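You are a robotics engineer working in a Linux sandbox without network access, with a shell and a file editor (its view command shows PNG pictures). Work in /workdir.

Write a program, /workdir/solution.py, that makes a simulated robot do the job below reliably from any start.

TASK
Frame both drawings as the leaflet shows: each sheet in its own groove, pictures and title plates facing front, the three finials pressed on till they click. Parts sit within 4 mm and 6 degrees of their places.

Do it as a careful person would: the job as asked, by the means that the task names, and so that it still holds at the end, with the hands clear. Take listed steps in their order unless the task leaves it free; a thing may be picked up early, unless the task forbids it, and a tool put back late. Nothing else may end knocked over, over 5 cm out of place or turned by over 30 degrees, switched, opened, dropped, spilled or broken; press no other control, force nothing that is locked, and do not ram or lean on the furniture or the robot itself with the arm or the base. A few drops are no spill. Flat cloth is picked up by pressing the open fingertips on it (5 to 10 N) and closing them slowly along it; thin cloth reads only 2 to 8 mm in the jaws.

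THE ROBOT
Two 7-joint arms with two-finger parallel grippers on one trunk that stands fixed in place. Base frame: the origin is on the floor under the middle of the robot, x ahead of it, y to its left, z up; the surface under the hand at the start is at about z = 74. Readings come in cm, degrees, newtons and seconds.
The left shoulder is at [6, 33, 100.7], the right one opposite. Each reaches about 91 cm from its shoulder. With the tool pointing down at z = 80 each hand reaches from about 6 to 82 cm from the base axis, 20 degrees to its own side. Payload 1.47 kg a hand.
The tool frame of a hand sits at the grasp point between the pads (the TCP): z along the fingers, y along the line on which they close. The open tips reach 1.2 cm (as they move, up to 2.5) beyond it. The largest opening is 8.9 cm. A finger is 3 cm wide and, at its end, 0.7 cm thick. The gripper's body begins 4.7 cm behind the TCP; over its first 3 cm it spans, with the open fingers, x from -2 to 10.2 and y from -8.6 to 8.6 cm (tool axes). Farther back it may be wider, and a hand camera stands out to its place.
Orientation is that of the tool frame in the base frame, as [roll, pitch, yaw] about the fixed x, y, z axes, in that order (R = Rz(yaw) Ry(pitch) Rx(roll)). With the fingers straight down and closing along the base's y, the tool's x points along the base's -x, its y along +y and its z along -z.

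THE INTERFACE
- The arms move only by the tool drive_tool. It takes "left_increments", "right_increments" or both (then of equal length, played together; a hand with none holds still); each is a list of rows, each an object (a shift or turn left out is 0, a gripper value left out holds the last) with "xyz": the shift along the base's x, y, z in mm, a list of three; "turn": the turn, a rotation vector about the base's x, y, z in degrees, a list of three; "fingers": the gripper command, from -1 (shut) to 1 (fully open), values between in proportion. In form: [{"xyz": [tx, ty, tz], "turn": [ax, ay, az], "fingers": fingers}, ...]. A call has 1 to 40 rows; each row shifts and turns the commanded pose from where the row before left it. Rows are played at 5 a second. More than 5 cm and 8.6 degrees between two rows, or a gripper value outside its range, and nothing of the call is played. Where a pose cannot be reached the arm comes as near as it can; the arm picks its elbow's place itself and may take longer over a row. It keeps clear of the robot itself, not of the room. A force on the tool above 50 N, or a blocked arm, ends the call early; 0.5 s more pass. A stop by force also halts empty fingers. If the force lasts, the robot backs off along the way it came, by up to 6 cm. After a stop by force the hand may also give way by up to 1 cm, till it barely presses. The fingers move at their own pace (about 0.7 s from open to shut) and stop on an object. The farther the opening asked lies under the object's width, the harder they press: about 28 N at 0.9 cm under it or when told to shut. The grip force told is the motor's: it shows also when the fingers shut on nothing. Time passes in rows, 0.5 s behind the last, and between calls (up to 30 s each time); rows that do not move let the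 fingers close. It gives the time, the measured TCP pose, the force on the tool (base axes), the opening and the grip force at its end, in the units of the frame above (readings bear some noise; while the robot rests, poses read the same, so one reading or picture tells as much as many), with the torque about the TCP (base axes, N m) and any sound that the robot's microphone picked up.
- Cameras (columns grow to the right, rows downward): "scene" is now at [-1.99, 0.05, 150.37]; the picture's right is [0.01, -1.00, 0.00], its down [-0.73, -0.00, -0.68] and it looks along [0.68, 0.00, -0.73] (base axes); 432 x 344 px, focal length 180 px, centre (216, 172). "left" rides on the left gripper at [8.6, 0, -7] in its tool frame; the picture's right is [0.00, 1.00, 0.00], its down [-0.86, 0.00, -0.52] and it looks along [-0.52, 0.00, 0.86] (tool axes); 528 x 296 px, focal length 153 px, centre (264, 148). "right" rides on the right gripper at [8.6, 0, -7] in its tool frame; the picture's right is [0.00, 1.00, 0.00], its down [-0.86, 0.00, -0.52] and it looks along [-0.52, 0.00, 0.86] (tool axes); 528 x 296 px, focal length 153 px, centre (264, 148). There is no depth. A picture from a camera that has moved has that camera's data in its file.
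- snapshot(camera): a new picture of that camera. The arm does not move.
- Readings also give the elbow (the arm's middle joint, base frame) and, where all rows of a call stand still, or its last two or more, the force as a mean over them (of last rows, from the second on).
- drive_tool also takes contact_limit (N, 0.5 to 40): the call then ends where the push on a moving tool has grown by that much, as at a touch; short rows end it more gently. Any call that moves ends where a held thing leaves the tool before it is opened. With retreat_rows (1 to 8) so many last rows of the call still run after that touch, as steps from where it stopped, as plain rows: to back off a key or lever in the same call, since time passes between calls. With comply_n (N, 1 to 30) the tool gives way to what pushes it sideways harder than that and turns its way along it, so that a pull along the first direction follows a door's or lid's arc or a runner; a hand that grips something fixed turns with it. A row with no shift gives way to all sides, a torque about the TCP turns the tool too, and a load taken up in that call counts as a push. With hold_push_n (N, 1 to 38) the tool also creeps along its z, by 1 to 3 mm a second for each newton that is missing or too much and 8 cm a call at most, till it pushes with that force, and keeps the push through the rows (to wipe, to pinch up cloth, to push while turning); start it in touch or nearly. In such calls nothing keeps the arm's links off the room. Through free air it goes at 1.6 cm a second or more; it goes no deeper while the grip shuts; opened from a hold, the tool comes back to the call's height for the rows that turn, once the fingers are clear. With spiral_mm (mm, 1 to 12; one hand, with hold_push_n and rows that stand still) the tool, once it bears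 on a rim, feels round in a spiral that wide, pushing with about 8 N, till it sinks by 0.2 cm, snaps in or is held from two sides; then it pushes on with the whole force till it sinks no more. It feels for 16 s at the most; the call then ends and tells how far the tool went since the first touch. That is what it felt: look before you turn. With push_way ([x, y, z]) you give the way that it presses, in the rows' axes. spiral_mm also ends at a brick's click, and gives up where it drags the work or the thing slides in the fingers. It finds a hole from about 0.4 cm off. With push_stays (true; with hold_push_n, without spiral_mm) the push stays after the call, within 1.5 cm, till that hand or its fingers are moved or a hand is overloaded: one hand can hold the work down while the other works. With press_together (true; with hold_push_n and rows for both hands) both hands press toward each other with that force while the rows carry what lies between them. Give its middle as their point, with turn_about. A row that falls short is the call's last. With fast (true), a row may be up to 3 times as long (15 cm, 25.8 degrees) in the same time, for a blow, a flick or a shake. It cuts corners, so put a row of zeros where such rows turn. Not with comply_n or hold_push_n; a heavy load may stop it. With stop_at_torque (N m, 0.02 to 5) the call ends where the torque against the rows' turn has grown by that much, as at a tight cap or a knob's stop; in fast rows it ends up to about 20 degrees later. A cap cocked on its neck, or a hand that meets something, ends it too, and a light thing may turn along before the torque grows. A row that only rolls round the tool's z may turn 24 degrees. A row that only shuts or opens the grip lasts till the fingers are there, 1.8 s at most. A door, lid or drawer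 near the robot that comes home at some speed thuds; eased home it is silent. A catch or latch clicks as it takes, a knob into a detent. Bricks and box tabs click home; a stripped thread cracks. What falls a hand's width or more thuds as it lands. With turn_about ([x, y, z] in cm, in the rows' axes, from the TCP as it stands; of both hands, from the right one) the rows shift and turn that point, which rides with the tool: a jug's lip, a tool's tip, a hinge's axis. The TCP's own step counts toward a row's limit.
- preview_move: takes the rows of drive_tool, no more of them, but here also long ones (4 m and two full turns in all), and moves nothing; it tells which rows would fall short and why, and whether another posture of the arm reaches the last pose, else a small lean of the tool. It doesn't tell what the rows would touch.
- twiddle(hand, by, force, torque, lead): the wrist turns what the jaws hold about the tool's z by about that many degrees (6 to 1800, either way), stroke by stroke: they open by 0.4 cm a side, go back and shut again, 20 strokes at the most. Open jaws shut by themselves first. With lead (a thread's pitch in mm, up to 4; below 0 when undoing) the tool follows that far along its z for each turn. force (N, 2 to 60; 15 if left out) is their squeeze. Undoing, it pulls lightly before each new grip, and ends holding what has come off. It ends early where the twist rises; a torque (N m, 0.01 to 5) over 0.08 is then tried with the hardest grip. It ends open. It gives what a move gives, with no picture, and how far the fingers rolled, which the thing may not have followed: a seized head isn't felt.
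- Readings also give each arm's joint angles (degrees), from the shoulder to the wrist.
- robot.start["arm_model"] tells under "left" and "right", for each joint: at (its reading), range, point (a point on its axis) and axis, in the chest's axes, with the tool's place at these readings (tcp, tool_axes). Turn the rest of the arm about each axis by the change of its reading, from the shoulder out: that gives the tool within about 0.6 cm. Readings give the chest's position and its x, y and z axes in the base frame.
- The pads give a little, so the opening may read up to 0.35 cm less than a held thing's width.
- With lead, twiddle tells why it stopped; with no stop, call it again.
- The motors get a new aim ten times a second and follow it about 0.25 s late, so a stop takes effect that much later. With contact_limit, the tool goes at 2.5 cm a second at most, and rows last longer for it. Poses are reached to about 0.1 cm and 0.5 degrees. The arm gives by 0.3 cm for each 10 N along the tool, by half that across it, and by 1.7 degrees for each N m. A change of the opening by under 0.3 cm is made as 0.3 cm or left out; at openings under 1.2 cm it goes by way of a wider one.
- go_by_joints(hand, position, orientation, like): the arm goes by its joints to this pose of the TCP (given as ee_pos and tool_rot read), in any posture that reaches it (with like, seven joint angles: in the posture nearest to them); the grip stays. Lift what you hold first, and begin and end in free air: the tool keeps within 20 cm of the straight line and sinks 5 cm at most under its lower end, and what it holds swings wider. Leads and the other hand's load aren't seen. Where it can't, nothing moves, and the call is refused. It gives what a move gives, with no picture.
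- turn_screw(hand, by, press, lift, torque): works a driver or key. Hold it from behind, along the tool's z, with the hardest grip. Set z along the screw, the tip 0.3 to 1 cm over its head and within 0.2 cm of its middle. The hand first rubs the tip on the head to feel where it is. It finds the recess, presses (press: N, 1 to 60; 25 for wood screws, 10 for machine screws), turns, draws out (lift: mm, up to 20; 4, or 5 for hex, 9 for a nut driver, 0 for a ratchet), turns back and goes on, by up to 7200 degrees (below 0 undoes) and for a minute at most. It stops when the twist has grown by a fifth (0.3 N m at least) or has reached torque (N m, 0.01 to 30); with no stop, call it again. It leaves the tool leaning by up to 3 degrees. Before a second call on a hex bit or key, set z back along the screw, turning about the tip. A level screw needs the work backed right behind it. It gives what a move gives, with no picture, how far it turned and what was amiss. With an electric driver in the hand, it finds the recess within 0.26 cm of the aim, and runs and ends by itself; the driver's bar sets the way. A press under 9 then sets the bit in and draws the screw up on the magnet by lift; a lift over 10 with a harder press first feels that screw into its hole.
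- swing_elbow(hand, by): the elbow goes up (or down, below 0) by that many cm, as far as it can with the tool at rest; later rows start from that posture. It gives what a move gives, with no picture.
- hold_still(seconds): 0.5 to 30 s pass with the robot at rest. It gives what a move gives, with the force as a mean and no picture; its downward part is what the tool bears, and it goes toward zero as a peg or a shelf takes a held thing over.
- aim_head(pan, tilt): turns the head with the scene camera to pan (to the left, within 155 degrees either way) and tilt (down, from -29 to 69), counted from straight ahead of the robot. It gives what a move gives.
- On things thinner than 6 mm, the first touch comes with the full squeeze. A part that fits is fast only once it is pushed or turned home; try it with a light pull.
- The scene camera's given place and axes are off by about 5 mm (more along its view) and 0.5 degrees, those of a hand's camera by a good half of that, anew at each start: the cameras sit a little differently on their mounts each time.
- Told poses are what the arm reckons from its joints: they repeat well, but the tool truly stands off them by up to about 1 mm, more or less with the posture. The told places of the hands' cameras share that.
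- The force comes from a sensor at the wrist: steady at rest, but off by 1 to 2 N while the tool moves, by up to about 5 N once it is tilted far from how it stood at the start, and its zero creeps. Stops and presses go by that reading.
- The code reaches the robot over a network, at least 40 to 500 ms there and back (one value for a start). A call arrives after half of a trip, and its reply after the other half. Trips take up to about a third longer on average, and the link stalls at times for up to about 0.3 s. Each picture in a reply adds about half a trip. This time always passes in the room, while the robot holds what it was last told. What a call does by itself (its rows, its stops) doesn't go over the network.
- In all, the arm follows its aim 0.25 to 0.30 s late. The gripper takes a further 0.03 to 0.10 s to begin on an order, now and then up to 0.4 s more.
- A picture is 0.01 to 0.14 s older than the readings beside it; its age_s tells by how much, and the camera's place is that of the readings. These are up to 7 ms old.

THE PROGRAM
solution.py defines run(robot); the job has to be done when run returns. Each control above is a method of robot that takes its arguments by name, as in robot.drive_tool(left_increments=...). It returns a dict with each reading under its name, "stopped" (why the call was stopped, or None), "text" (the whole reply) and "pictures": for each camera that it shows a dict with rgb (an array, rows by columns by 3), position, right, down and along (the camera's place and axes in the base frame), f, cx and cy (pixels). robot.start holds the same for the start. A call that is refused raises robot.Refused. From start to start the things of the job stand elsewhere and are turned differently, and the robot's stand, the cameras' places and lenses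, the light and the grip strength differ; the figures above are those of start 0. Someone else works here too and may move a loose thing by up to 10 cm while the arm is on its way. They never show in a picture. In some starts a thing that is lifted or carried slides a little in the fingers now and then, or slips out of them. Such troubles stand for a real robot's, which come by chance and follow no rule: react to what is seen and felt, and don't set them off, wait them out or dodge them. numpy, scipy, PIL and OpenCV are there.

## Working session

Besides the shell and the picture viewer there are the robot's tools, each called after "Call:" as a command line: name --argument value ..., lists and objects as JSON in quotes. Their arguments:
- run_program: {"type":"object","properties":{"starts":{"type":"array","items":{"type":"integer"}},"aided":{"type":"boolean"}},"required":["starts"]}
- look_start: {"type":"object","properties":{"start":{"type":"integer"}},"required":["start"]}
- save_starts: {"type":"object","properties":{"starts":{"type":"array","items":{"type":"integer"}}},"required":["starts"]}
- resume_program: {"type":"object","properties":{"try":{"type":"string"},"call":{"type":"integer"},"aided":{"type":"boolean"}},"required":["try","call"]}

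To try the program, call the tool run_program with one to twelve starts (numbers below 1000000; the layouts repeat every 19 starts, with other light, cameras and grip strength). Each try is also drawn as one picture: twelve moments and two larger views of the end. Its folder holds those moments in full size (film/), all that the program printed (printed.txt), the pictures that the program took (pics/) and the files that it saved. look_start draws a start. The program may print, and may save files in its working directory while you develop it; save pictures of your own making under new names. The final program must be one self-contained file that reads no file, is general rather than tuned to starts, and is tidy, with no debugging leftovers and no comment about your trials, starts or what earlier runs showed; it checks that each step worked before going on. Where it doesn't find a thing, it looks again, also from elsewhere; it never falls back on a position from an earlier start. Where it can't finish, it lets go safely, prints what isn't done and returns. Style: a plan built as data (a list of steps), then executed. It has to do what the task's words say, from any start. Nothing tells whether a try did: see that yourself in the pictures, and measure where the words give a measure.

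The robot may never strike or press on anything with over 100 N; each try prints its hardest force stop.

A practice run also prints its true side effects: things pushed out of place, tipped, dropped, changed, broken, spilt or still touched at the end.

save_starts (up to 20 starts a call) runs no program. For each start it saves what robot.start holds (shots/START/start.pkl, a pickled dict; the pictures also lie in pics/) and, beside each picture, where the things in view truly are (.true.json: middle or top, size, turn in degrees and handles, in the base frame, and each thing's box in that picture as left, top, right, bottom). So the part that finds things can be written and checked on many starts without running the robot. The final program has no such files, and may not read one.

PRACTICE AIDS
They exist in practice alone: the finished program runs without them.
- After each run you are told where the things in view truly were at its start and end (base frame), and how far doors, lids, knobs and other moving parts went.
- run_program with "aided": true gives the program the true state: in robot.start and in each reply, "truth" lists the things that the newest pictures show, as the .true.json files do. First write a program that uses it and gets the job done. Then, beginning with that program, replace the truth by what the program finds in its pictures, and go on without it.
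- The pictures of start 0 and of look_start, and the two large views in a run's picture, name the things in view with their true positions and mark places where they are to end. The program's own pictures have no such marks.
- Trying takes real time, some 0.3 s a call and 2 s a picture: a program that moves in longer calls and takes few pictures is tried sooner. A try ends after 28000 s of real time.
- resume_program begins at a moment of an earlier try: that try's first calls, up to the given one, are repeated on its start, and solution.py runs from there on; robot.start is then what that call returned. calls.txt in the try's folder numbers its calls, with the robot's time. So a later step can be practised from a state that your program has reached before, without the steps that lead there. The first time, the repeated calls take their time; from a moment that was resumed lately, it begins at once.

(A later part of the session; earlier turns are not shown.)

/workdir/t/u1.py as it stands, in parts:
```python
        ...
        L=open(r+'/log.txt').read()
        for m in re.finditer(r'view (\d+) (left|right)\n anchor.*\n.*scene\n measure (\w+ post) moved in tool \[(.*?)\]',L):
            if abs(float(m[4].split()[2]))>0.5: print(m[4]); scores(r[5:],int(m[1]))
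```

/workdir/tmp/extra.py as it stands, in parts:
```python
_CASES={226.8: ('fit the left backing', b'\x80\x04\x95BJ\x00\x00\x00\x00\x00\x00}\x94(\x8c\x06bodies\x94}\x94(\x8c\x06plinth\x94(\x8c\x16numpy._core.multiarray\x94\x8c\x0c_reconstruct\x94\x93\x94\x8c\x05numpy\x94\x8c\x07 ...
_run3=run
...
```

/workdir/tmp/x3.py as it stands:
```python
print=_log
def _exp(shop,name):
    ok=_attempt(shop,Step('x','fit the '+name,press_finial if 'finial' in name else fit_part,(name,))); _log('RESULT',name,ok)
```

```bash
cd /workdir && for s in 96 99 100 101 102 98 105; do echo "== $s"; sed -n '/STEP fit the left title/,/STEP fit the right title/p' runs/066_start$s/log.txt | grep 'choose_carry\|measure\|anchor plinth\|insert' | sed 's/ \[[0-9.]*s\]//; s/  */ /g; s/left title plate //; s/moved in tool/mv/; s/over seat.*//; s/anchor plinth share/A/' | awk '/^ A/{a=$0;next} /measure/{print $0, a; next} {print}' | cut -c1-130; done; sed -n '/^def anchor/,/^def /p;/^def seat_of/,/^def /p' src/i_find.py src/k_fit.py src/h_motion.py src/g_shop.py
```

```text
== 96
 choose_carry right cost 33.7 hold 3 w 5.6 cam -180 lean 16 -> -180 16 False
 measure mv [-0.01 0.01 0.04 -0.04 -0.29 -0.17]   A 0.71 len 305 at [52.04 -7. 76.43] -89.9 
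 measure mv [0.01 0. 0.03 0.01 0.02 0.04]   A 0.71 len 274 at [52.08 -6.94 76.41] -90.1 
 measure mv [ 0.01 0. 0. -0.01 0.15 -0.05]   A 0.66 len 288 at [52.19 -6.81 76.29] -90.0 
 measure mv [-0. 0.03 0.02 0.07 -2.01 0.28]   A 0.67 len 296 at [52.1 -6.92 76.41] -90.2 
 measure mv [ 0.01 -0.04 0.03 -0.04 -0.91 -0.19]   A 0.66 len 297 at [52.17 -6.81 76.3 ] -90.0 
 !insert: the does not go in
 measure mv [-0. 0.01 -0.04 0.08 1.97 0.34]   A 0.72 len 320 at [52.01 -7.01 76.39] -89.8 
 measure mv [ 0.02 0.02 0.04 -0.09 -1.95 -0.4 ]   A 0.71 len 275 at [52.06 -6.96 76.4 ] -90.0 
 insert height -0.05
== 99
 choose_carry right cost 56.3 hold 3 w 5.6 cam 180 lean 40 -> 180 40 False
 measure mv [ 0.11 0.11 0.13 -0.09 0. -0.09]   A 0.72 len 510 at [53.96 3.09 76.45] -90.6 
 measure mv [ 0.01 -0.01 0.01 0.08 0.05 0.08]   A 0.68 len 321 at [54.1 2.97 76.44] -91.0 
 measure mv [-0.02 0.04 -0.02 0.1 -0.06 0.15]   A 0.66 len 310 at [54.02 3.18 76.49] -91.3 
 measure mv [-0.03 -0.03 0. 0.07 1.07 0.12]   A 0.68 len 320 at [53.98 3.14 76.49] -91.3 
 measure mv [-0.01 -0.04 -0.01 -0.06 -0.01 -0.1 ]   A 0.69 len 315 at [54.02 3.12 76.49] -91.3 
 !insert: the does not go in
 measure mv [ 0.02 0.02 0.06 -0.14 -0.86 -0.2 ]   A 0.69 len 452 at [53.91 3.08 76.5 ] -90.6 
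 measure mv [-0.03 -0.04 -0.07 0.14 1.08 0.19]   A 0.70 len 317 at [54.14 2.94 76.43] -91.1 
 measure mv [-0. 0.05 -0.02 -0.13 0.16 -0.17]   A 0.71 len 307 at [54.1 2.99 76.46] -91.2 
 insert height 0.19
== 100
 choose_carry right cost 30.6 hold 3 w 5.6 cam -180 lean 16 -> 180 16 False
 measure mv [-0.03 -0.11 -0.06 0.06 -0.06 0.22]   A 0.69 len 311 at [51.33 -2.67 76.44] -90.2 
 measure mv [-0.01 -0.03 -0.03 -0.02 0.01 -0.09]   A 0.65 len 284 at [51.48 -2.77 76.32] -90.0 
 measure mv [ 0.01 0.01 0.04 -0.02 0.03 -0.06]   A 0.61 len 303 at [51.41 -2.67 76.39] -90.3 
 measure mv [-0.06 0.03 -0.01 -0. 0.29 0. ]   A 0.63 len 305 at [51.47 -2.89 76.33] -90.2 
 measure mv [ 0.02 0.02 0.05 0.02 -1.26 0.08]   A 0.61 len 305 at [51.51 -2.72 76.31] -90.3 
 !insert: the does not go in
 measure mv [ 0.14 -0.02 0.33 -0. -1.61 -0.02]   A 0.66 len 322 at [51.31 -2.68 76.41] -90.2 
 measure mv [-0.01 0.01 0.03 0. -0.27 0.07]   A 0.65 len 281 at [51.37 -2.69 76.4 ] -90.3 
 insert height 0.00
== 101
 choose_carry right cost 56.1 hold 3 w 5.6 cam -180 lean 40 -> 179 40 False
 measure mv [-0.05 0.04 -0.07 0.06 0.11 0.09]   A 0.72 len 509 at [54.02 2.9 76.45] -91.3 
 measure mv [-0.02 0.01 -0.03 -0.17 0.06 -0.21]   A 0.67 len 314 at [54.06 2.97 76.47] -91.8 
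 measure mv [ 0.01 0.02 0.02 0.05 -0.02 0.07]   A 0.66 len 299 at [54.22 2.85 76.42] -91.7 
 measure mv [-0.01 0. -0.03 0.06 2.02 0.09]   A 0.65 len 314 at [54.12 3.03 76.46] -92.0 
 measure mv [ 0.02 -0.01 -0.02 -0.07 0.48 -0.08]   A 0.67 len 305 at [54.05 2.99 76.46] -91.9 
 !insert: the does not go in
 measure mv [-0.02 0.01 0.06 0.07 -1.1 0.04]   A 0.74 len 496 at [54.05 2.93 76.45] -91.3 
 measure mv [ 0.02 0.04 -0.1 -0.12 1.61 -0.09]   A 0.67 len 312 at [54.21 2.84 76.42] -91.7 
 measure mv [-0.01 -0.06 0.1 0.08 -2.45 0.03]   A 0.64 len 308 at [54.04 2.98 76.49] -91.7 
 insert height 0.36
== 102
 choose_carry right cost 32.9 hold 3 w 5.6 cam 180 lean 16 -> -176 16 False
 measure mv [-0.03 0.11 -0.03 -0.02 -0.3 -0.05]   A 0.65 len 322 at [51.13 -3.65 76.47] -85.8 
 measure mv [ 0. 0.04 0.02 -0.02 -0.04 -0.06]   A 0.65 len 275 at [51.29 -3.51 76.36] -85.8 
 insert height 0.46
== 98
 choose_carry left cost 69.5 hold 3 w 5.6 cam 179 lean 16 -> 179 16 False
 measure mv [-0.03 -0.07 -0.04 0.06 -0.26 0.19]   A 0.72 len 376 at [54.38 8.77 76.44] -91.6 
 measure mv [ 0. -0.05 0.04 -0.18 -0.06 -0.69]   A 0.63 len 282 at [54.38 8.79 76.43] -91.6 
 measure mv [ 0.01 0. 0.02 0.02 -0.03 0.1 ]   A 0.63 len 298 at [54.42 8.83 76.39] -91.7 
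 insert height 0.08
== 105
 choose_carry left cost 47.1 hold 3 w 5.6 cam 179 lean 16 -> 179 16 False
 measure mv [-0.01 0.06 0.02 0.02 -0.36 0.07]   A 0.74 len 388 at [54.03 4.02 76.41] -91.2 
 measure mv [ 0.02 -0.03 0.08 -0.08 0.03 -0.34]   A 0.67 len 294 at [54.06 4.02 76.38] -91.2 
 insert height 0.12
def seat_of(shop, part):
    return shop.plinth.pose @ part.seat


def about_middle(shape, turn):
def anchor(shop, body, view, spot):
    """Puts a rack or the plinth where a close view has it, most exactly near a spot. Raises if it has been moved."""
    start = levelled(body.pose, body.level)
    about = pose(spot, start[:3, :3])
    fit = refit(shop, body, [view], start, [0.2, 0.2, 0.015, 0.04, 0.04, 0.6], about)
    if fit.length < 25:
        return fit
    if fit.share < 0.56:
        wide = refit(shop, body, [view], start, [0.8, 0.8, 0.015, 0.04, 0.04, 3.0], about)
        fit = wide if wide.share > fit.share + 0.08 else fit
    if fit.share < 0.52 - 0.08 * body.complaints:
        body.complaints += 1
        raise Trouble(f"the {body.name} is not where it was")
    body.put(refit(shop, body, [view], fit.pose, [0.15, 0.15, 0.05, 0.15, 0.15, 0.3], about, focus=8).pose)
    return fit


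def stripes(view, others, at):
```

```bash
cd /workdir && sed -n '/^TABLE,/,/^def gripper/p' src/c_shapes.py | cut -c1-170; sed -n '/STEP fit the left title/,/insert/p' runs/066_start100/log.txt | grep '^   c' | sed -n '10,34p' | cut -c1-100; grep "STEP fit the left title" runs/066_start{96,99,100,101}/log.txt
```

```text
TABLE, TABLE_FRONT, TABLE_BACK, TABLE_SIDE, SAFE_SIDE = 74.0, 23.0, 85.0, 66.0, 58.5
POST_PITCH, POST_LINE, POST_HEIGHT, PIN_HEIGHT = 12.2, 1.4, 13.6, 2.1
SHEET_WIDTH, SHEET_HEIGHT, SHEET_THICKNESS, GROOVE_PITCH = 10.8, 13.5, 0.3, 0.62
PLATE_LINE, RAIL_THICKNESS = -3.17, 1.2

# Each shape has its origin where it bears on what carries it; its front is its -y side.
PLINTH = Shape(("walnut", box(29.0, 9.2, -2.25, 0)),
               holes=[oblong(i * POST_PITCH, POST_LINE, 0, 1.3, 1.9) for i in (-1, 0, 1)]
               + [oblong(i * POST_PITCH / 2, PLATE_LINE, 0, 5.8, 0.45) for i in (-1, 1)])
POST = Shape(("walnut", box(2.2, 3.0, 0, POST_HEIGHT)), ("walnut", box(1.2, 1.8, -1.5, 0)),
             ("beech", turned((POST_HEIGHT, 0.4), (POST_HEIGHT + PIN_HEIGHT, 0.4))))
RAIL = Shape(("walnut", box(27.2, 3.2, 0, RAIL_THICKNESS)),
             holes=[circle(i * POST_PITCH, 0, RAIL_THICKNESS, 0.5) for i in (-1, 0, 1)])
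FINIAL = Shape(("gold", turned((0, 0.84), (1.15, 0.84))),
               ("gold", turned((1.36, 0.55), (1.69, 0.84), (2.14, 0.95), (2.59, 0.84), (3.0, 0.4))))
LEAFLET = Shape(("paper", box(48, 0.5, 0, 32)))
TUFT = Shape(("cloth", box(3, 3, -1, 1)))


def sheet(colour):
    return Shape((colour, box(SHEET_WIDTH, SHEET_THICKNESS, 0, SHEET_HEIGHT)))


def window_mount(border=1.5):
    inner = SHEET_WIDTH - 2 * border
    sides = [box(border, SHEET_THICKNESS, 0, SHEET_HEIGHT, x=i * (SHEET_WIDTH - border) / 2) for i in (-1, 1)]
    bars = [box(inner, SHEET_THICKNESS, z, z + border) for z in (0, SHEET_HEIGHT - border)]
    return Shape(*[("green", solid) for solid in sides + bars])


def title_plate(colour):
    return Shape((colour, box(5.6, 0.3, -1.0, 1.8)))


SHEET_SLOTS = {"drawing": -10.5, "mount": -6.0, "pane": -1.5, "backing": 3.0}


def rack(sign):
    slots = [oblong(x, 6 * sign, 0, 0.4, 11.0) for x in SHEET_SLOTS.values()]
    return Shape(("beech", box(27.7, 24.9, -1.65, 0)), holes=slots)


@functools.cache
def gripper(opening):
   c445 view 100 right
   c446 t618.5 drive r n4 [47.16, 3.47, 80.88] F [-0.4, -0.1, 0.2] op 5.6  
   c447 t619.3 drive r n1 [47.15, 3.48, 80.89] F [-0.4, 0.0, 0.2] op 5.6  
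   c448 view 101 right
   c449 t620.9 drive r n2 [47.27, 3.5, 80.16] F [-0.4, 0.0, 0.1] op 5.6  
   c450 t623.0 drive r n10 [47.29, 3.54, 79.44] F [-0.4, 1.0, -0.1] op 5.6 stopped in row 8 (right h
   c451 t623.8 drive r n1 [47.31, 3.41, 80.33] F [-0.3, 0.0, 0.2] op 5.6  
   c452 t624.8 drive r n2 [47.31, 3.61, 80.07] F [-0.3, -0.1, 0.3] op 5.6  
   c453 t626.3 drive r n9 [47.36, 3.62, 79.83] F [-0.6, -0.1, 0.4] op 5.6 stopped in row 4 (right ha
   c454 t627.1 drive r n1 [47.37, 3.58, 80.23] F [-0.5, -0.1, 0.2] op 5.6  
   c455 t628.1 drive r n2 [47.22, 3.47, 80.08] F [-0.6, -0.1, 0.3] op 5.6  
   c456 t630.3 drive r n10 [47.21, 3.51, 79.45] F [0.1, 1.2, -0.3] op 5.6 stopped in row 8 (right ha
   c457 t631.1 drive r n1 [47.21, 3.37, 80.29] F [-0.4, -0.1, 0.2] op 5.6  
   c458 t632.3 drive r n3 [47.72, 3.45, 80.32] F [-0.5, -0.2, 0.0] op 5.6  
   c459 t633.9 drive r n5 [46.84, 3.43, 80.35] F [-0.3, 0.0, 0.3] op 5.6  
   c460 t634.7 drive r n1 [47.25, 3.43, 80.3] F [-0.5, 0.0, 0.3] op 5.6  
   c461 t635.7 drive r n2 [47.37, 3.4, 80.11] F [-0.4, -0.2, 0.3] op 5.6  
   c462 t637.4 drive r n9 [47.33, 3.47, 79.84] F [-0.4, 0.1, 0.6] op 5.6 stopped in row 5 (right han
   c463 t638.2 drive r n1 [47.34, 3.39, 80.17] F [-0.4, -0.2, 0.3] op 5.6  
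   c464 t639.2 drive r n2 [47.29, 3.65, 80.09] F [-0.4, 0.0, 0.2] op 5.6  
   c465 t640.8 drive r n11 [47.31, 3.67, 79.76] F [-0.5, -0.2, 0.2] op 5.6 stopped in row 5 (right h
   c466 t641.7 drive r n1 [47.3, 3.63, 80.26] F [-0.5, -0.1, 0.0] op 5.6  
   c467 t642.7 drive r n2 [47.21, 3.37, 80.08] F [-0.3, -0.1, 0.2] op 5.6  
   c468 t644.2 drive r n10 [47.24, 3.37, 79.9] F [-0.4, 0.0, 0.8] op 5.6 stopped in row 5 (right han
   c469 t645.0 drive r n1 [47.22, 3.37, 80.19] F [-0.4, -0.1, 0.2] op 5.6  
runs/066_start96/log.txt:STEP fit the left title plate c434
runs/066_start99/log.txt:STEP fit the left title plate c478
runs/066_start100/log.txt:STEP fit the left title plate c432
runs/066_start101/log.txt:STEP fit the left title plate c432
```

```bash
cd /workdir && ls && wc -l src/*.py && cat mk.sh go.sh
```

```text
cases.py
dev0.py
devlog.py
dv.py
ed.py
geo.py
go.sh
kin.py
lg.sh
lib0.py
mk.sh
mont.py
old
pics
py
res.py
runs
shots
sl.sh
solution.py
src
start0
sumlog.py
t
tmp
tools.py
   124 src/a_base.py
   213 src/b_arm.py
   234 src/c_shapes.py
   251 src/d_sight.py
   107 src/e_hunt.py
   149 src/f_parts.py
    79 src/g_shop.py
   186 src/h_motion.py
   360 src/i_find.py
   158 src/j_plinth.py
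   350 src/k_fit.py
   314 src/l_sheets.py
    78 src/z_plan.py
  2603 total
#!/bin/bash
# usage: mk.sh [extra.py ...]  -> solution.py (sources + logging)
cat src/[a-z]_*.py devlog.py "$@" > solution.py
# usage: go.sh RUN:CALL ...   (state: that call's state file, else the state of the next view)
cd /workdir; ./py - "$@" <<'P'
import sys,glob,re,os,pickle
D={}
for a in sys.argv[1:]:
    r,c=a.split(':'); d=glob.glob(f'/workdir/runs/{r}')[0]; L=open(d+'/log.txt').read()
    w=[w for w,n in re.findall(r'STEP (.*) c(\d+)\n',L) if int(n)<=int(c)][-1]
    t=float(re.search(r'^'+c+r' (\S+) s',open(d+'/calls.txt').read(),re.M)[1])
    if os.path.exists(f'{d}/state_c{c}.pkl'): st=open(f'{d}/state_c{c}.pkl','rb').read()
    else:
        v=next(int(v) for n,v in re.findall(r'c(\d+) view (\d+)',L) if int(n)>int(c)); st=pickle.dumps(pickle.load(open(f'{d}/v{v:03d}.pkl','rb'))['state'])
    D[t]=(w,st,int(c)); print(r,c,w)
open('/workdir/tmp/extra.py','w').write(f'''_CASES={D!r}
_run3=run
def run(robot):
    w,s,c=_CASES[min(_CASES,key=lambda t:abs(t-robot.start["t"]))]; _FROM[:]=[w,s]; _N[1]=c; _W[0]=w; _run3(robot)
_W=[None]
def _once(shop,name):
    try: _exp(shop,name)
    except Trouble as e: _log('TROUBLE',e)
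    raise SystemExit
_mp=make_plan
def make_plan(): return [s._replace(action=_once) if s.words==_W[0] else s for s in _mp()]
''')
P
./mk.sh tmp/extra.py ${X:-tmp/x3.py}
```

```bash
cd /workdir && cat src/k_fit.py
```

```text
# ---------------------------------------------------------------------------- taking and fitting parts

AWKWARD, HEAVIEST = 60, 3.0


def whereabouts(shop, part):
    """The places where a lost part may be, likeliest first, each with what carries it there. Looks about as needed."""
    spot, home = part.last_seen[:3, 3], home_of(shop, part)
    hand = shop.hands_for(spot)[0]
    park(shop, hand)
    views = [shop.look("scene")] + overview(shop, hand, spot)
    seen = hunt(shop, part, views, spot, 26)
    if seen.merit > 0.55:
        yield seen.pose, None
    near = np.linalg.norm(home[:2, 3] - spot[:2]) < 12
    if near and len(part.shunned) < 2 and seen.merit < 0.75 and presence(shop, part, views[1:], home) > 0.5:
        yield home, shop.racks[part.side]
    if 0.4 < seen.merit <= 0.55:
        yield seen.pose, None
    for hand in shop.hands_for(spot):
        views += [view for x in (45, 68) for view in overview(shop, hand, (x, 28 * hand.sign), (0, 90))]
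        seen = hunt(shop, part, views)
        if seen.merit > 0.4:
            yield seen.pose, None


def locate(shop, part):
    """Makes sure of where a part is before it is reached for."""
    if part.known and (part.carrier is not None or inspect(shop, part)):
        return
    if part.known:
        part.lose()
    for at, carrier in whereabouts(shop, part):
        part.put(at if carrier else right_way_round(shop, part, [], at, part.last_seen), carrier)
        if carrier or inspect(shop, part):
            return
        part.place = None
    raise Blocked(f"the {part.name} is not to be found")


def seat_stance(shop, hand, part):
    return Stance(shop, hand, part, seat_of(shop, part), 0.6 * part.kind.inside, part.kind.mouth + 0.4)


def best_carry(shop, part):
    """The best way to the seat: with the hand on the part's side, or with the other one where that is awkward."""
    best = None
    for extra, hand in zip((0, 12), shop.hands_for(part.middle)):
        limit = np.inf if best is None else best.cost - extra
        if limit > 18:
            carry = plan_carry(Stance(shop, hand, part, part.pose), seat_stance(shop, hand, part), limit)
            best = best if carry is None else carry._replace(cost=carry.cost + extra)
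    return best


def free_place(shop, part, hand, turn):
    """A pose in which a part, turned so, rests on the table near a hand and clear of all else; or None."""
    others, at = Obstacles(shop.things(part)), turn @ pose(-part.shape.middle)
    at = moved(at, (TABLE - underside(part.shape, at)) * Z)
    spots = [moved(at, (x, y * hand.sign, 0)) for x, y in ((38, 32), (36, 42), (36, 24), (46, 46), (32, 14))]
    return next((spot for spot in spots if others.gap(part.shape, spot) > 3.5), None)


def stops(shop, hand, part):
    """The ways to put a part down, each with what speaks against it; the last is to keep it turned as it is."""
    for cost, turn in [(0, turn) for turn in part.kind.stops] + [(25, pose(axes=part.pose[:3, :3]))]:
        place = free_place(shop, part, hand, turn)
        if place is not None:
            yield cost, Stance(shop, hand, part, place, 1.2)


def stopover(shop, part, limit):
    """A carry to a place on the table from which the part goes to its seat at less than this cost in all; or None.
    As a last resort it only brings the part into the open."""
    for hand in shop.hands_for(part.middle):
        start, seat, best = Stance(shop, hand, part, part.pose), seat_stance(shop, hand, part), None
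        for cost, stop in stops(shop, hand, part):
            first = plan_carry(start, stop, limit - cost)
            if first:
                second = plan_carry(Stance(shop, hand, part, stop.at), seat, min(limit - first.cost, AWKWARD))
                cost += first.cost + (second.cost if second else 2 * AWKWARD)
                if cost < limit:
                    best, limit = first._replace(stopover=True), cost - 8
        if best is not None:
            return best
    return None


def choose_carry(shop, part):
    """The way to the seat or, where that is awkward, to a place where the part lies better; or None."""
    carry = best_carry(shop, part)
    if part.carrier is None and part.kind.holds is SHEET_HOLDS:
        raised = best_lift(shop, part, part.pose)
        if raised.cost < min(AWKWARD, np.inf if carry is None else carry.cost - 12):
            return raised
    if carry is None or carry.cost > AWKWARD:
        carry = stopover(shop, part, np.inf if carry is None else carry.cost) or carry
    return carry


def confirm(shop, part, view):
    """Corrects a part's place by a view from just above it. Raises if it is no longer there."""
    if part.carrier is not None:
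        anchor(shop, part.carrier, view, part.middle)
        there = presence(shop, part, [view], part.pose) > 0.3
    else:
        fit = fit_edges([(part.shape, SAME)], part.pose, [0.12, 0.12, 0.05, 0.3, 0.3, 1.0], [view], shop.things(part), pose(part.middle))
        overlap = Evidence([view], part.shape.colours[0], shop.things(part)).overlap(Placed(part.shape, fit.pose))
        there = fit.length < 3 or fit.share * max(overlap, 0.35 * COLOURS[part.shape.colours[0]].faint) > 0.15
        part.put(fit.pose)
    if not there:
        part.lose()
        raise Trouble(f"the {part.name} is not where it was")


def take(shop, part, carry):
    """Grips a part and lifts it out."""
    hand, hold = carry.hand, carry.hold
    grip, way = inverse(part.pose) @ carry.take, way_out(carry.take)
    part.shunned.append((hand, carry.take))
    travel(shop, hand, above(shop, hand, carry.take, hold.opening, way), hold.opening, [at_height(carry.leave, carry.take[2, 3] + 10)])
    confirm(shop, part, shop.look(hand.side))
    goal = part.pose @ grip
    hover = moved(goal, (between(goal, hand.aim)[0] @ way - 1.2) * way)
    hand.move(*map(hand.chain.within_reach, stations(hand.aim, hover, pace=1.0)), rest=1)
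    unladen = hand.force
    descent = [*map(hand.chain.within_reach, stations(hand.aim, goal, pace=0.5)[:-1]), goal]
    hand.move(*map(hand.corrected, descent), contact_limit=5)
    if hand.pose[2, 3] < goal[2, 3] + 0.35:
        if part.shape.flat and abs(part.pose[2, 1]) > 0.95:
            hand.nudge(-0.8 * Z, pace=0.12, contact_limit=1.5)
            hand.move(hand.aim @ shift(z=tip_reach(hold.opening) - tip_reach(hold.width)))
        missed = untwist(inverse(hand.pose) @ goal) * (1, 0, 1, 0, 1, 0)
        hand.fingers(0)
        if abs(hand.opening - hold.width) < min(0.4, 0.6 * hold.width):
            part.take_up(carry, twist(missed) @ inverse(grip))
            hand.nudge(2.0 * way, pace=0.7)
            if hand.force[2] > unladen[2] - HEAVIEST:
                return
            hand.nudge(-2.0 * way, pace=0.4, contact_limit=10)
        hand.fingers(hold.opening)
    part.lose()
    hand.move(above(shop, hand, goal, hold.opening, way))
    raise Trouble(f"the {part.name} could not be gripped")


def check_grip(hand, part):
    if hand.opening < 0.12:
        raise Slipped(f"the {hand.side} hand lost the {part.name}")


def measure(shop, hand, part):
    """Looks at the frame and at how the part sits in the fingers; tells whether it is the right way round."""
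    check_grip(hand, part)
    mouth = apply(seat_of(shop, part), (part.kind.mouth + part.shape.low[2]) * Z)
    views = [shop.look(hand.side)]
    anchor(shop, shop.plinth, views[0], mouth)
    if part.shape.radius > 8 and part.kind is not TOP_RAIL:
        scene = shop.look("scene")
        fit = refit(shop, shop.plinth, [scene], shop.plinth.pose, [0.15, 0.15, 0.15, 0.02, 0.02, 0.02], pose(mouth))
        if fit.share > 0.5:
            scene.camera.offset = inverse(scene.told) @ shop.plinth.pose @ inverse(fit.pose) @ scene.pose
            views.append(scene)
    others, pieces = shop.things(part), [(part.shape, SAME)]
    pads = frame(hand.pose[:3, 3], way_out(hand.pose), hand.pose[:3, 0])
    fits = [(fit_edges(pieces, moved(hand.pose @ part.gripped, -slide * Z), part.doubt, views, others, pads), slide)
            for slide in np.arange(0, 3, 0.4)]
    wariness = fits[0][0].length * 0.035
    fit, slide = max(fits, key=lambda pair: pair[0].support - 0.35 * pair[0].length
                     - wariness * (abs(pair[1] - part.slide) + 1.5 * (pair[1] != part.slide)))
    if fit.share > 0.3:
        part.put(fit.pose, hand)
        part.slide = slide
    if part.strayed and part.faced:
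        part.put(right_way_round(shop, part, views, part.pose, part.pose), hand)
    return apart(part.place, part.gripped)[1] < 90


def aim_over_seat(shop, hand, part, height, offset=(0, 0)):
    """The pose to tell the hand so that its part stands this high over the seat."""
    seat = seat_of(shop, part)
    target = min((seat @ turn for turn in part.kind.alike), key=lambda at: apart(at, part.pose)[1])
    return hand.corrected(moved(target, seat[:3, :3] @ (*offset, height)) @ inverse(part.place))


def height_over_seat(shop, part):
    return (inverse(seat_of(shop, part)) @ part.pose)[2, 3]


def lowest_height(shop, hand, part):
    """How near to its seat the part can be brought before the fingers meet something."""
    obstacles = shop.obstacles(hand, part)
    return next((z for z in np.arange(-0.8, part.kind.mouth, 0.1)
                 if obstacles.gap(gripper(round(hand.opening, 1)), aim_over_seat(shop, hand, part, z)) > 0.1), part.kind.mouth)


def hover_over_seat(shop, hand, part):
    """Where the hand holds its part to look at it and at its seat. The rail is held in front, or it would hide the pins."""
    carry = part.carry
    leave = min(seat_stance(shop, hand, part).tools(carry.hold), key=lambda tool: apart(tool, carry.leave)[1], default=carry.leave)
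    aside = -4.5 * shop.plinth.pose[:3, 1] * (part.kind is TOP_RAIL)
    return above(shop, hand, moved(leave, aside + (part.kind.mouth + SLIDE - 2.0) * Z), carry.hold.opening)


def caught(shop, hand, free):
    """Whether the held part is fast from two sides: then it is in its seat, and has slid further in the fingers than it seemed."""
    start, pushes = hand.aim, []
    for way in np.outer((1, -1), shop.plinth.pose[:3, 1]):
        hand.move(moved(start, 0.4 * way), pace=0.2, rest=1)
        pushes.append((free - hand.force) @ way)
    hand.move(start)
    return min(pushes) > 1.0


def insert(shop, hand, part):
    """Lowers the held part into its seat; where it meets a rim, tries beside that spot."""
    kind, firmness, free = part.kind, 0.6 if part.kind.name == "plate" else 1.0, hand.force
    if kind is TOP_RAIL:
        hand.move(aim_over_seat(shop, hand, part, height_over_seat(shop, part)))
    hand.move(aim_over_seat(shop, hand, part, kind.mouth + 1.0), pace=1.0, contact_limit=5)
    for count in range(24):
        if count == 12:
            part.doubt = np.maximum(part.doubt, (0.12, 0, 0, 0, min(10 / part.shape.radius, 3.0), 0))
        if count % 6 == 0:
            hand.move(rest=1)
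            measure(shop, hand, part)
        offset = 0.6 * np.sqrt(count) * heading(137.5 * count)[:2] * kind.play
        floor = lowest_height(shop, hand, part)
        hand.move(aim_over_seat(shop, hand, part, kind.mouth + 0.35, offset), pace=1.0, rest=1)
        first = max(floor, kind.mouth - 1.2)
        met = hand.move(aim_over_seat(shop, hand, part, first, offset), pace=0.2 * firmness, contact_limit=3.5 * firmness)
        if not met and first > floor:
            hand.nudge((floor - first) * Z, pace=0.5 if first - floor > 2 else 0.2, contact_limit=6)
        check_grip(hand, part)
        if height_over_seat(shop, part) < kind.inside:
            return
        stop = hand.aim
        hand.nudge((kind.mouth + 0.5 - height_over_seat(shop, part)) * Z, pace=1.0)
        if count % 6 == 2 and kind.holds is not SHEET_HOLDS and caught(shop, hand, free):
            hand.move(stop, pace=0.2, contact_limit=3)
            return
    raise Trouble(f"the {part.name} does not go in")


def let_go(hand, opening):
    hand.fingers(opening)
    hand.nudge(1.5 * way_out(hand.aim), pace=0.7)


def withdraw(shop, hand, opening):
    hand.move(above(shop, hand, hand.aim, opening, way_out(hand.aim)), rest=1)


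def set_down(shop, hand, part, goal):
    """Lowers the held part onto the table, with the hand near the given pose."""
    opening = part.carry.hold.opening
    travel(shop, hand, above(shop, hand, moved(goal, 1.5 * Z), opening))
    hand.move(hand.corrected(moved(goal, -0.5 * Z)), pace=0.25, contact_limit=3)
    check_grip(hand, part)
    part.put(goal @ part.place)
    let_go(hand, opening)
    withdraw(shop, hand, opening)


def put_aside(shop, hand, part):
    """Puts the held part down in the way that suits the grip best."""
    hold, best = part.carry.hold._replace(tool=inverse(part.place)), Grasp(np.inf, None)
    for cost, stop in stops(shop, hand, part):
        grasp = stop.grasp(hold)
        if cost + grasp.cost <= best.cost:
            best = Grasp(cost + grasp.cost, stop.at @ hold.tool if grasp.tool is None else grasp.tool)
    if best.tool is None:
        raise Trouble(f"there is no room to put the {part.name} down")
    set_down(shop, hand, part, best.tool)


def check_seated(shop, hand, part):
    view = shop.look(hand.side)
    anchor(shop, shop.plinth, view, part.middle)
    if presence(shop, part, [view], part.pose) < 0.3:
        part.lose()
        raise Trouble(f"the {part.name} is not in its place")


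def deliver(shop, hand, part):
    """Takes the held part to its seat, or to the place where it is to be taken anew."""
    part.shunned.clear()
    if part.carry.stopover:
        set_down(shop, hand, part, part.carry.leave)
        return
    travel(shop, hand, hover_over_seat(shop, hand, part))
    if not measure(shop, hand, part):
        put_aside(shop, hand, part)
        return
    insert(shop, hand, part)
    part.place, part.carrier = part.seat, shop.plinth
    let_go(hand, part.carry.hold.opening)
    check_seated(shop, hand, part)
    withdraw(shop, hand, part.carry.hold.opening)


def fit_part(shop, name):
    """Takes a part from where it is and puts it into its seat."""
    part = shop.parts[name]
    for _ in range(7):
        if not part.held:
            locate(shop, part)
            if part.carrier is shop.plinth:
                return
            carry = choose_carry(shop, part)
            if carry is not None:
                (take if carry.lift is None else raise_sheet)(shop, part, carry)
            elif part.carrier is None and (part.shape.flat or part.put_off):
                drag(shop, part)
            else:
                part.put_off = True
                raise Blocked(f"the {name} cannot be taken as it lies")
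        if part.held:
            deliver(shop, part.carrier, part)
    if part.carrier is not shop.plinth:
        raise Trouble(f"the {name} does not come to lie well")


def press_finial(shop, name):
    """Presses a finial down with the shut fingertips till it clicks."""
    fit_part(shop, name)
    part = shop.parts[name]
    top = apply(part.pose, FINIAL.high[2] * Z)
    hand = shop.hands_for(top + 3 * SIGNS[part.side] * Y)[0]
    touch = pointing_down(top + tip_reach(0) * Z, bearing(top - hand.chain.points[0]))
    travel(shop, hand, above(shop, hand, touch, 3.0), 3.0)
    check_seated(shop, hand, part)
    touch = pose(apply(part.pose, FINIAL.high[2] * Z) + tip_reach(0) * Z, touch[:3, :3])
    hand.move(moved(touch, 1.2 * Z), opening=0.0, rest=3)
    free = hand.force
    shop.link.heard("snap")
    hand.move(moved(touch, -0.6 * Z), pace=0.2, contact_limit=3)
    start, clicked = hand.pose, False
    for _ in range(16):
        clicked, push = shop.link.heard("snap"), (hand.force - free)[2]
        if clicked or push > 46.5 or hand.pose[2, 3] < touch[2, 3] - 1.5:
            break
        drift = (start[:3, 3] - hand.pose[:3, 3]) * (1, 1, 0)
        hand.nudge(drift - np.clip((48 - push) * 0.04, 0.1, 0.4) * Z, pace=0.12, rest=1)
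    hand.move(moved(start, 0.5 * Z), pace=0.7)
    hand.move(above(shop, hand, start, 0.0))
    if not clicked:
        raise Trouble(f"the {name} did not click")
```

```bash
cd /workdir && cat src/a_base.py src/b_arm.py
```

```text
"""Builds the standing double picture frame of the leaflet.

Lengths are in cm and angles in degrees; poses are 4 x 4 matrices in the base frame.
"""
import contextlib
import functools
import itertools
from collections import namedtuple

import cv2
import numpy as np
from scipy import sparse
from scipy.sparse.csgraph import dijkstra
from scipy.spatial import ConvexHull
from scipy.spatial.transform import Rotation

# ---------------------------------------------------------------------------- poses

X, Y, Z = np.eye(3)
SAME = np.eye(4)


class Trouble(Exception):
    """Something did not go as planned; the step at hand may be tried again."""


class Slipped(Trouble):
    """The thing in the hand is gone."""


class Blocked(Trouble):
    """Trying again at once is no use; other steps may clear the way."""


def unit(v):
    v = np.asarray(v, float)
    return v / np.linalg.norm(v)


def pose(place=(0, 0, 0), axes=None):
    result = np.eye(4)
    result[:3, 3] = place
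    if axes is not None:
        result[:3, :3] = axes
    return result


def shift(x=0.0, y=0.0, z=0.0):
    return pose((x, y, z))


def spin(axis, degrees):
    return pose(axes=Rotation.from_rotvec(unit(axis) * degrees, degrees=True).as_matrix())


def inverse(a):
    return pose(-a[:3, :3].T @ a[:3, 3], a[:3, :3].T)


def apply(a, points):
    return np.asarray(points, float) @ a[:3, :3].T + a[:3, 3]


def moved(a, by):
    return pose(a[:3, 3] + by, a[:3, :3])


def at_height(a, z):
    return moved(a, Z * (z - a[2, 3]))


def levelled(a, z):
    """The pose that stands upright at a height, where and as turned as the given one."""
    return at_height(pose(a[:3, 3]) @ spin(Z, bearing(a[:3, 0])), z)


def twist(six):
    """The pose of a shift (three values) and a rotation vector in degrees (three more), or many such poses."""
    result = np.tile(SAME, np.shape(six)[:-1] + (1, 1))
    result[..., :3, 3] = six[..., :3]
    result[..., :3, :3] = Rotation.from_rotvec(six[..., 3:], degrees=True).as_matrix()
    return result


def untwist(a):
    return np.r_[a[:3, 3], Rotation.from_matrix(a[:3, :3]).as_rotvec(degrees=True)]


def between(a, b):
    """The shift and the turn, in base axes, that lead from pose a to pose b."""
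    return b[:3, 3] - a[:3, 3], Rotation.from_matrix(b[:3, :3] @ a[:3, :3].T).as_rotvec(degrees=True)


def apart(a, b):
    return tuple(float(np.linalg.norm(part)) for part in between(a, b))


def blend(a, b, share):
    way, turn = between(a, b)
    return pose(a[:3, 3] + share * way, Rotation.from_rotvec(share * turn, degrees=True).as_matrix() @ a[:3, :3])


def wrap(degrees):
    return (degrees + 180.0) % 360.0 - 180.0


def bearing(v):
    return float(np.degrees(np.arctan2(v[1], v[0])))


def heading(degrees):
    return np.array([np.cos(np.radians(degrees)), np.sin(np.radians(degrees)), 0.0])


def frame(place, z, x):
    """The pose at a place with this z axis and its x axis as near to x as can be."""
    z = unit(z)
    x = unit(x - z * np.dot(x, z))
    return pose(place, np.column_stack([x, np.cross(z, x), z]))


def pointing_down(place, camera_side, lean=0.0):
    """A tool pose with the camera toward a bearing and the fingers leaning that way too."""
    return frame(place, -Z, heading(camera_side)) @ spin(Y, lean)


# ---------------------------------------------------------------------------- arms

FULL_OPENING = 8.9
ROW_SHIFT, ROW_TURN, MOST_ROWS = 4.0, 8.0, 40
ARM_LENGTH, WRIST_BACK, WRIST_ASIDE = 63.6, 24.7, 7.6


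def tip_reach(opening):
    """How far the fingertips stand beyond the TCP."""
    return float(np.interp(opening, [0, 1, 2, 3, 4, 6, 7.5, 8.9], [2.45, 2.52, 2.54, 2.5, 2.42, 2.13, 1.76, 1.24]))


class Chain:
    """The joints of one arm, to tell beforehand what it reaches."""

    def __init__(self, start, side):
        model = start["arm_model"][side]
        chest = pose(start["chest position"], np.array(start["chest axes"]).T)
        self.rest = np.array(model["at"])
        self.low, self.high = (np.array(model["range"], float) + (2, -2)).T
        self.low[3] = 35.0
        self.points = apply(chest, model["point"])
        self.axes = np.array([unit(chest[:3, :3] @ axis) for axis in model["axis"]])
        axes = Rotation.from_matrix(np.array(model["tool_axes"]).T).as_matrix()
        self.tool = chest @ pose(model["tcp"], axes)

    def forward(self, joints):
        """The tool's pose, and a point and the direction of each joint's axis."""
        turns = Rotation.from_rotvec(self.axes * (joints - self.rest)[:, None], degrees=True).as_matrix()
        link, points, axes = np.eye(4), [], []
        for point, axis, turn in zip(self.points, self.axes, turns):
            points.append(apply(link, point))
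            axes.append(link[:3, :3] @ axis)
            link = link @ pose(point - turn @ point, turn)
        return link @ self.tool, np.array(points), np.array(axes)

    def solve(self, goal, joints):
        """Joint angles near the given ones that reach the goal and come no nearer to their stops, or None."""
        joints = np.array(joints, float)
        low, high = np.minimum(self.low, joints), np.maximum(self.high, joints)
        for _ in range(40):
            tool, points, axes = self.forward(joints)
            way, turn = between(tool, goal)
            if np.linalg.norm(way) < 0.05 and np.linalg.norm(turn) < 0.2:
                return joints
            slope = np.vstack([np.radians(np.cross(axes, tool[:3, 3] - points)).T, 0.3 * axes.T])
            for _ in range(2):
                step = slope.T @ np.linalg.solve(slope @ slope.T + 2e-4 * np.eye(6), np.r_[way, 0.3 * turn])
                slope[:, ((joints <= low) & (step < 0)) | ((joints >= high) & (step > 0))] = 0
            joints = np.clip(joints + step * min(1.0, 25.0 / max(np.abs(step).max(), 1.0)), low, high)
        return None

    def follow(self, path, joints, leap=40):
        """The joint angles at the end of a path, or None where the arm does not go along it smoothly."""
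        most_roll, least_wrist = max(75, abs(joints[2]) + 10), min(4, joints[5] - 5)
        for goal in path:
            before, joints = joints, self.solve(goal, joints)
            if joints is None or np.abs(joints - before).max() > leap or abs(joints[2]) > most_roll or joints[5] < least_wrist:
                return None
        return joints

    def span(self, goal):
        """The way from the shoulder to the wrist."""
        return apply(goal, -WRIST_BACK * Z) - self.points[0]

    def reaches(self, goal, stretch=0.0):
        arm = self.span(goal)
        along = arm @ goal[:3, 2]
        return np.hypot(along, np.sqrt(arm @ arm - along ** 2) - WRIST_ASIDE) < ARM_LENGTH + stretch

    def within_reach(self, goal):
        """The goal, with the tool leaning outward as far as the arm needs that."""
        for _ in range(20):
            if self.reaches(goal):
                break
            goal = pose(goal[:3, 3], (spin(np.cross(self.span(goal), Z), 1.5) @ goal)[:3, :3])
        return goal


def strain(joints):
    """How awkward a posture is."""
    _, _, roll, elbow, twirl, wrist, last = np.abs(joints)
    excess = np.array([roll - 30, elbow - 138, 50 - elbow, (twirl - 50) / 2, 30 - joints[5], wrist - 135, (last - 150) / 3])
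    return 0.4 * excess.clip(0).sum() + 0.03 * (excess[[1, 4, 6]].clip(0) ** 2).sum() + max(last - 166, 0)


def lean(tool):
    return float(np.degrees(np.arccos(np.clip(-tool[2, 2], -1, 1))))


def stations(start, *goals, pace=ROW_SHIFT, sweep=ROW_TURN):
    """Poses a row apart on straight lines through the goals."""
    path = []
    for goal in goals:
        way, turn = apart(start, goal)
        count = max(1, int(np.ceil(way / pace - 1e-3)), int(np.ceil(turn / sweep - 1e-3)))
        path += [blend(start, goal, (i + 1) / count) for i in range(count)]
        start = goal
    return path


def rows_along(path):
    return [{"xyz": (10 * way).tolist(), "turn": turn.tolist()} for way, turn in map(between, path, path[1:])]


class Hand:
    """One arm with its gripper. It keeps count of the pose that it was last told."""

    def __init__(self, link, side):
        self.link, self.side = link, side
        self.sign = 1 if side == "left" else -1
        self.chain = Chain(link.robot.start, side)
        self.aim = self.pose
        self.park = pointing_down((34, 42 * self.sign, 110), 90 * self.sign)
        self.rest = self.chain.solve(self.park, (-18, -35, 0, 126, 0, 89, 72))

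    def reading(self, name):
        return np.array(self.link.last[f"{self.side}_{name}"], float)

    @property
    def pose(self):
        return pose(self.reading("ee_pos"), Rotation.from_euler("xyz", self.reading("tool_rot"), degrees=True).as_matrix())

    @property
    def opening(self):
        return float(self.reading("opening"))

    @property
    def joints(self):
        return self.reading("joint angles")

    @property
    def force(self):
        return self.reading("contact_force")

    def drive(self, rows, **options):
        reply = self.link.call("drive_tool", **{f"{self.side}_increments": rows}, **options)
        if reply["stopped"] and "left the tool" in reply["stopped"]:
            self.link.call("hold_still", seconds=1.0)
            self.aim = self.pose
            raise Slipped(f"the {self.side} hand lost what it held")
        return reply["stopped"]

    def move(self, *goals, pace=ROW_SHIFT, opening=None, rest=0, **options):
        """Goes through the goals on straight lines; tells whether something stopped it."""
        path = [self.aim] + stations(self.aim, *goals, pace=pace, sweep=min(5 * pace, ROW_TURN))
        path += [path[-1]] * rest
        for first in range(0, len(path) - 1, MOST_ROWS):
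            part = path[first:first + MOST_ROWS + 1]
            rows = rows_along(part)
            if opening is not None:
                rows[0]["fingers"] = 2 * opening / FULL_OPENING - 1
            if self.drive(rows, **options):
                fine = [blend(a, b, share) for a, b in zip(part, part[1:]) for share in np.linspace(0, 1, 21)]
                self.aim = min(fine, key=lambda p: np.dot(apart(p, self.pose), (1.0, 0.05)))
                return True
            self.aim = part[-1]
        return False

    def gets_along(self, path):
        """Whether the robot itself expects to keep to a path."""
        marks = [self.aim] + path[::-int(np.ceil(len(path) / MOST_ROWS))][::-1]
        return f"{self.side} hand would fall short" not in self.link.ask("preview_move", **{f"{self.side}_increments": rows_along(marks)})

    def corrected(self, goal):
        """The pose to tell the hand so that it comes to the goal, given by how much it misses its aim now."""
        return goal @ inverse(self.pose) @ self.aim

    def nudge(self, by, **options):
        return self.move(moved(self.aim, by), **options)

    def fingers(self, opening):
        self.drive([{"fingers": 2 * opening / FULL_OPENING - 1}])

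    def swing(self, joints):
        goal = self.chain.forward(np.array(joints, float))[0]
        self.link.call("go_by_joints", hand=self.side, position=goal[:3, 3].tolist(), like=list(map(float, joints)),
                       orientation=Rotation.from_matrix(goal[:3, :3]).as_euler("xyz", degrees=True).tolist())
        self.aim = goal

    def swing_home(self):
        """Goes to the park by the joints, which sets the posture anew. A twisted arm unwinds stretched out."""
        try:
            self.swing(self.rest)
        except Trouble:
            for joints in np.linspace(self.joints, self.rest, 3):
                self.swing((joints[0], 18, joints[2], 68, 0, 94, joints[6]))
            self.swing(self.rest)


class Link:
    """The robot with its last readings and the sounds heard since they were last asked for."""

    def __init__(self, robot):
        self.robot, self.last, self.sounds = robot, robot.start, []

    def ask(self, name, **arguments):
        try:
            return getattr(self.robot, name)(**arguments)
        except self.robot.Refused as refusal:
            raise Trouble(f"{name} was refused: {refusal}") from refusal

    def call(self, name, **arguments):
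        self.last = self.ask(name, **arguments)
        if self.last.get("heard"):
            self.sounds.append(str(self.last["heard"]))
        return self.last

    def heard(self, sound):
        sounds, self.sounds = self.sounds, []
        return any(sound in one for one in sounds)
```

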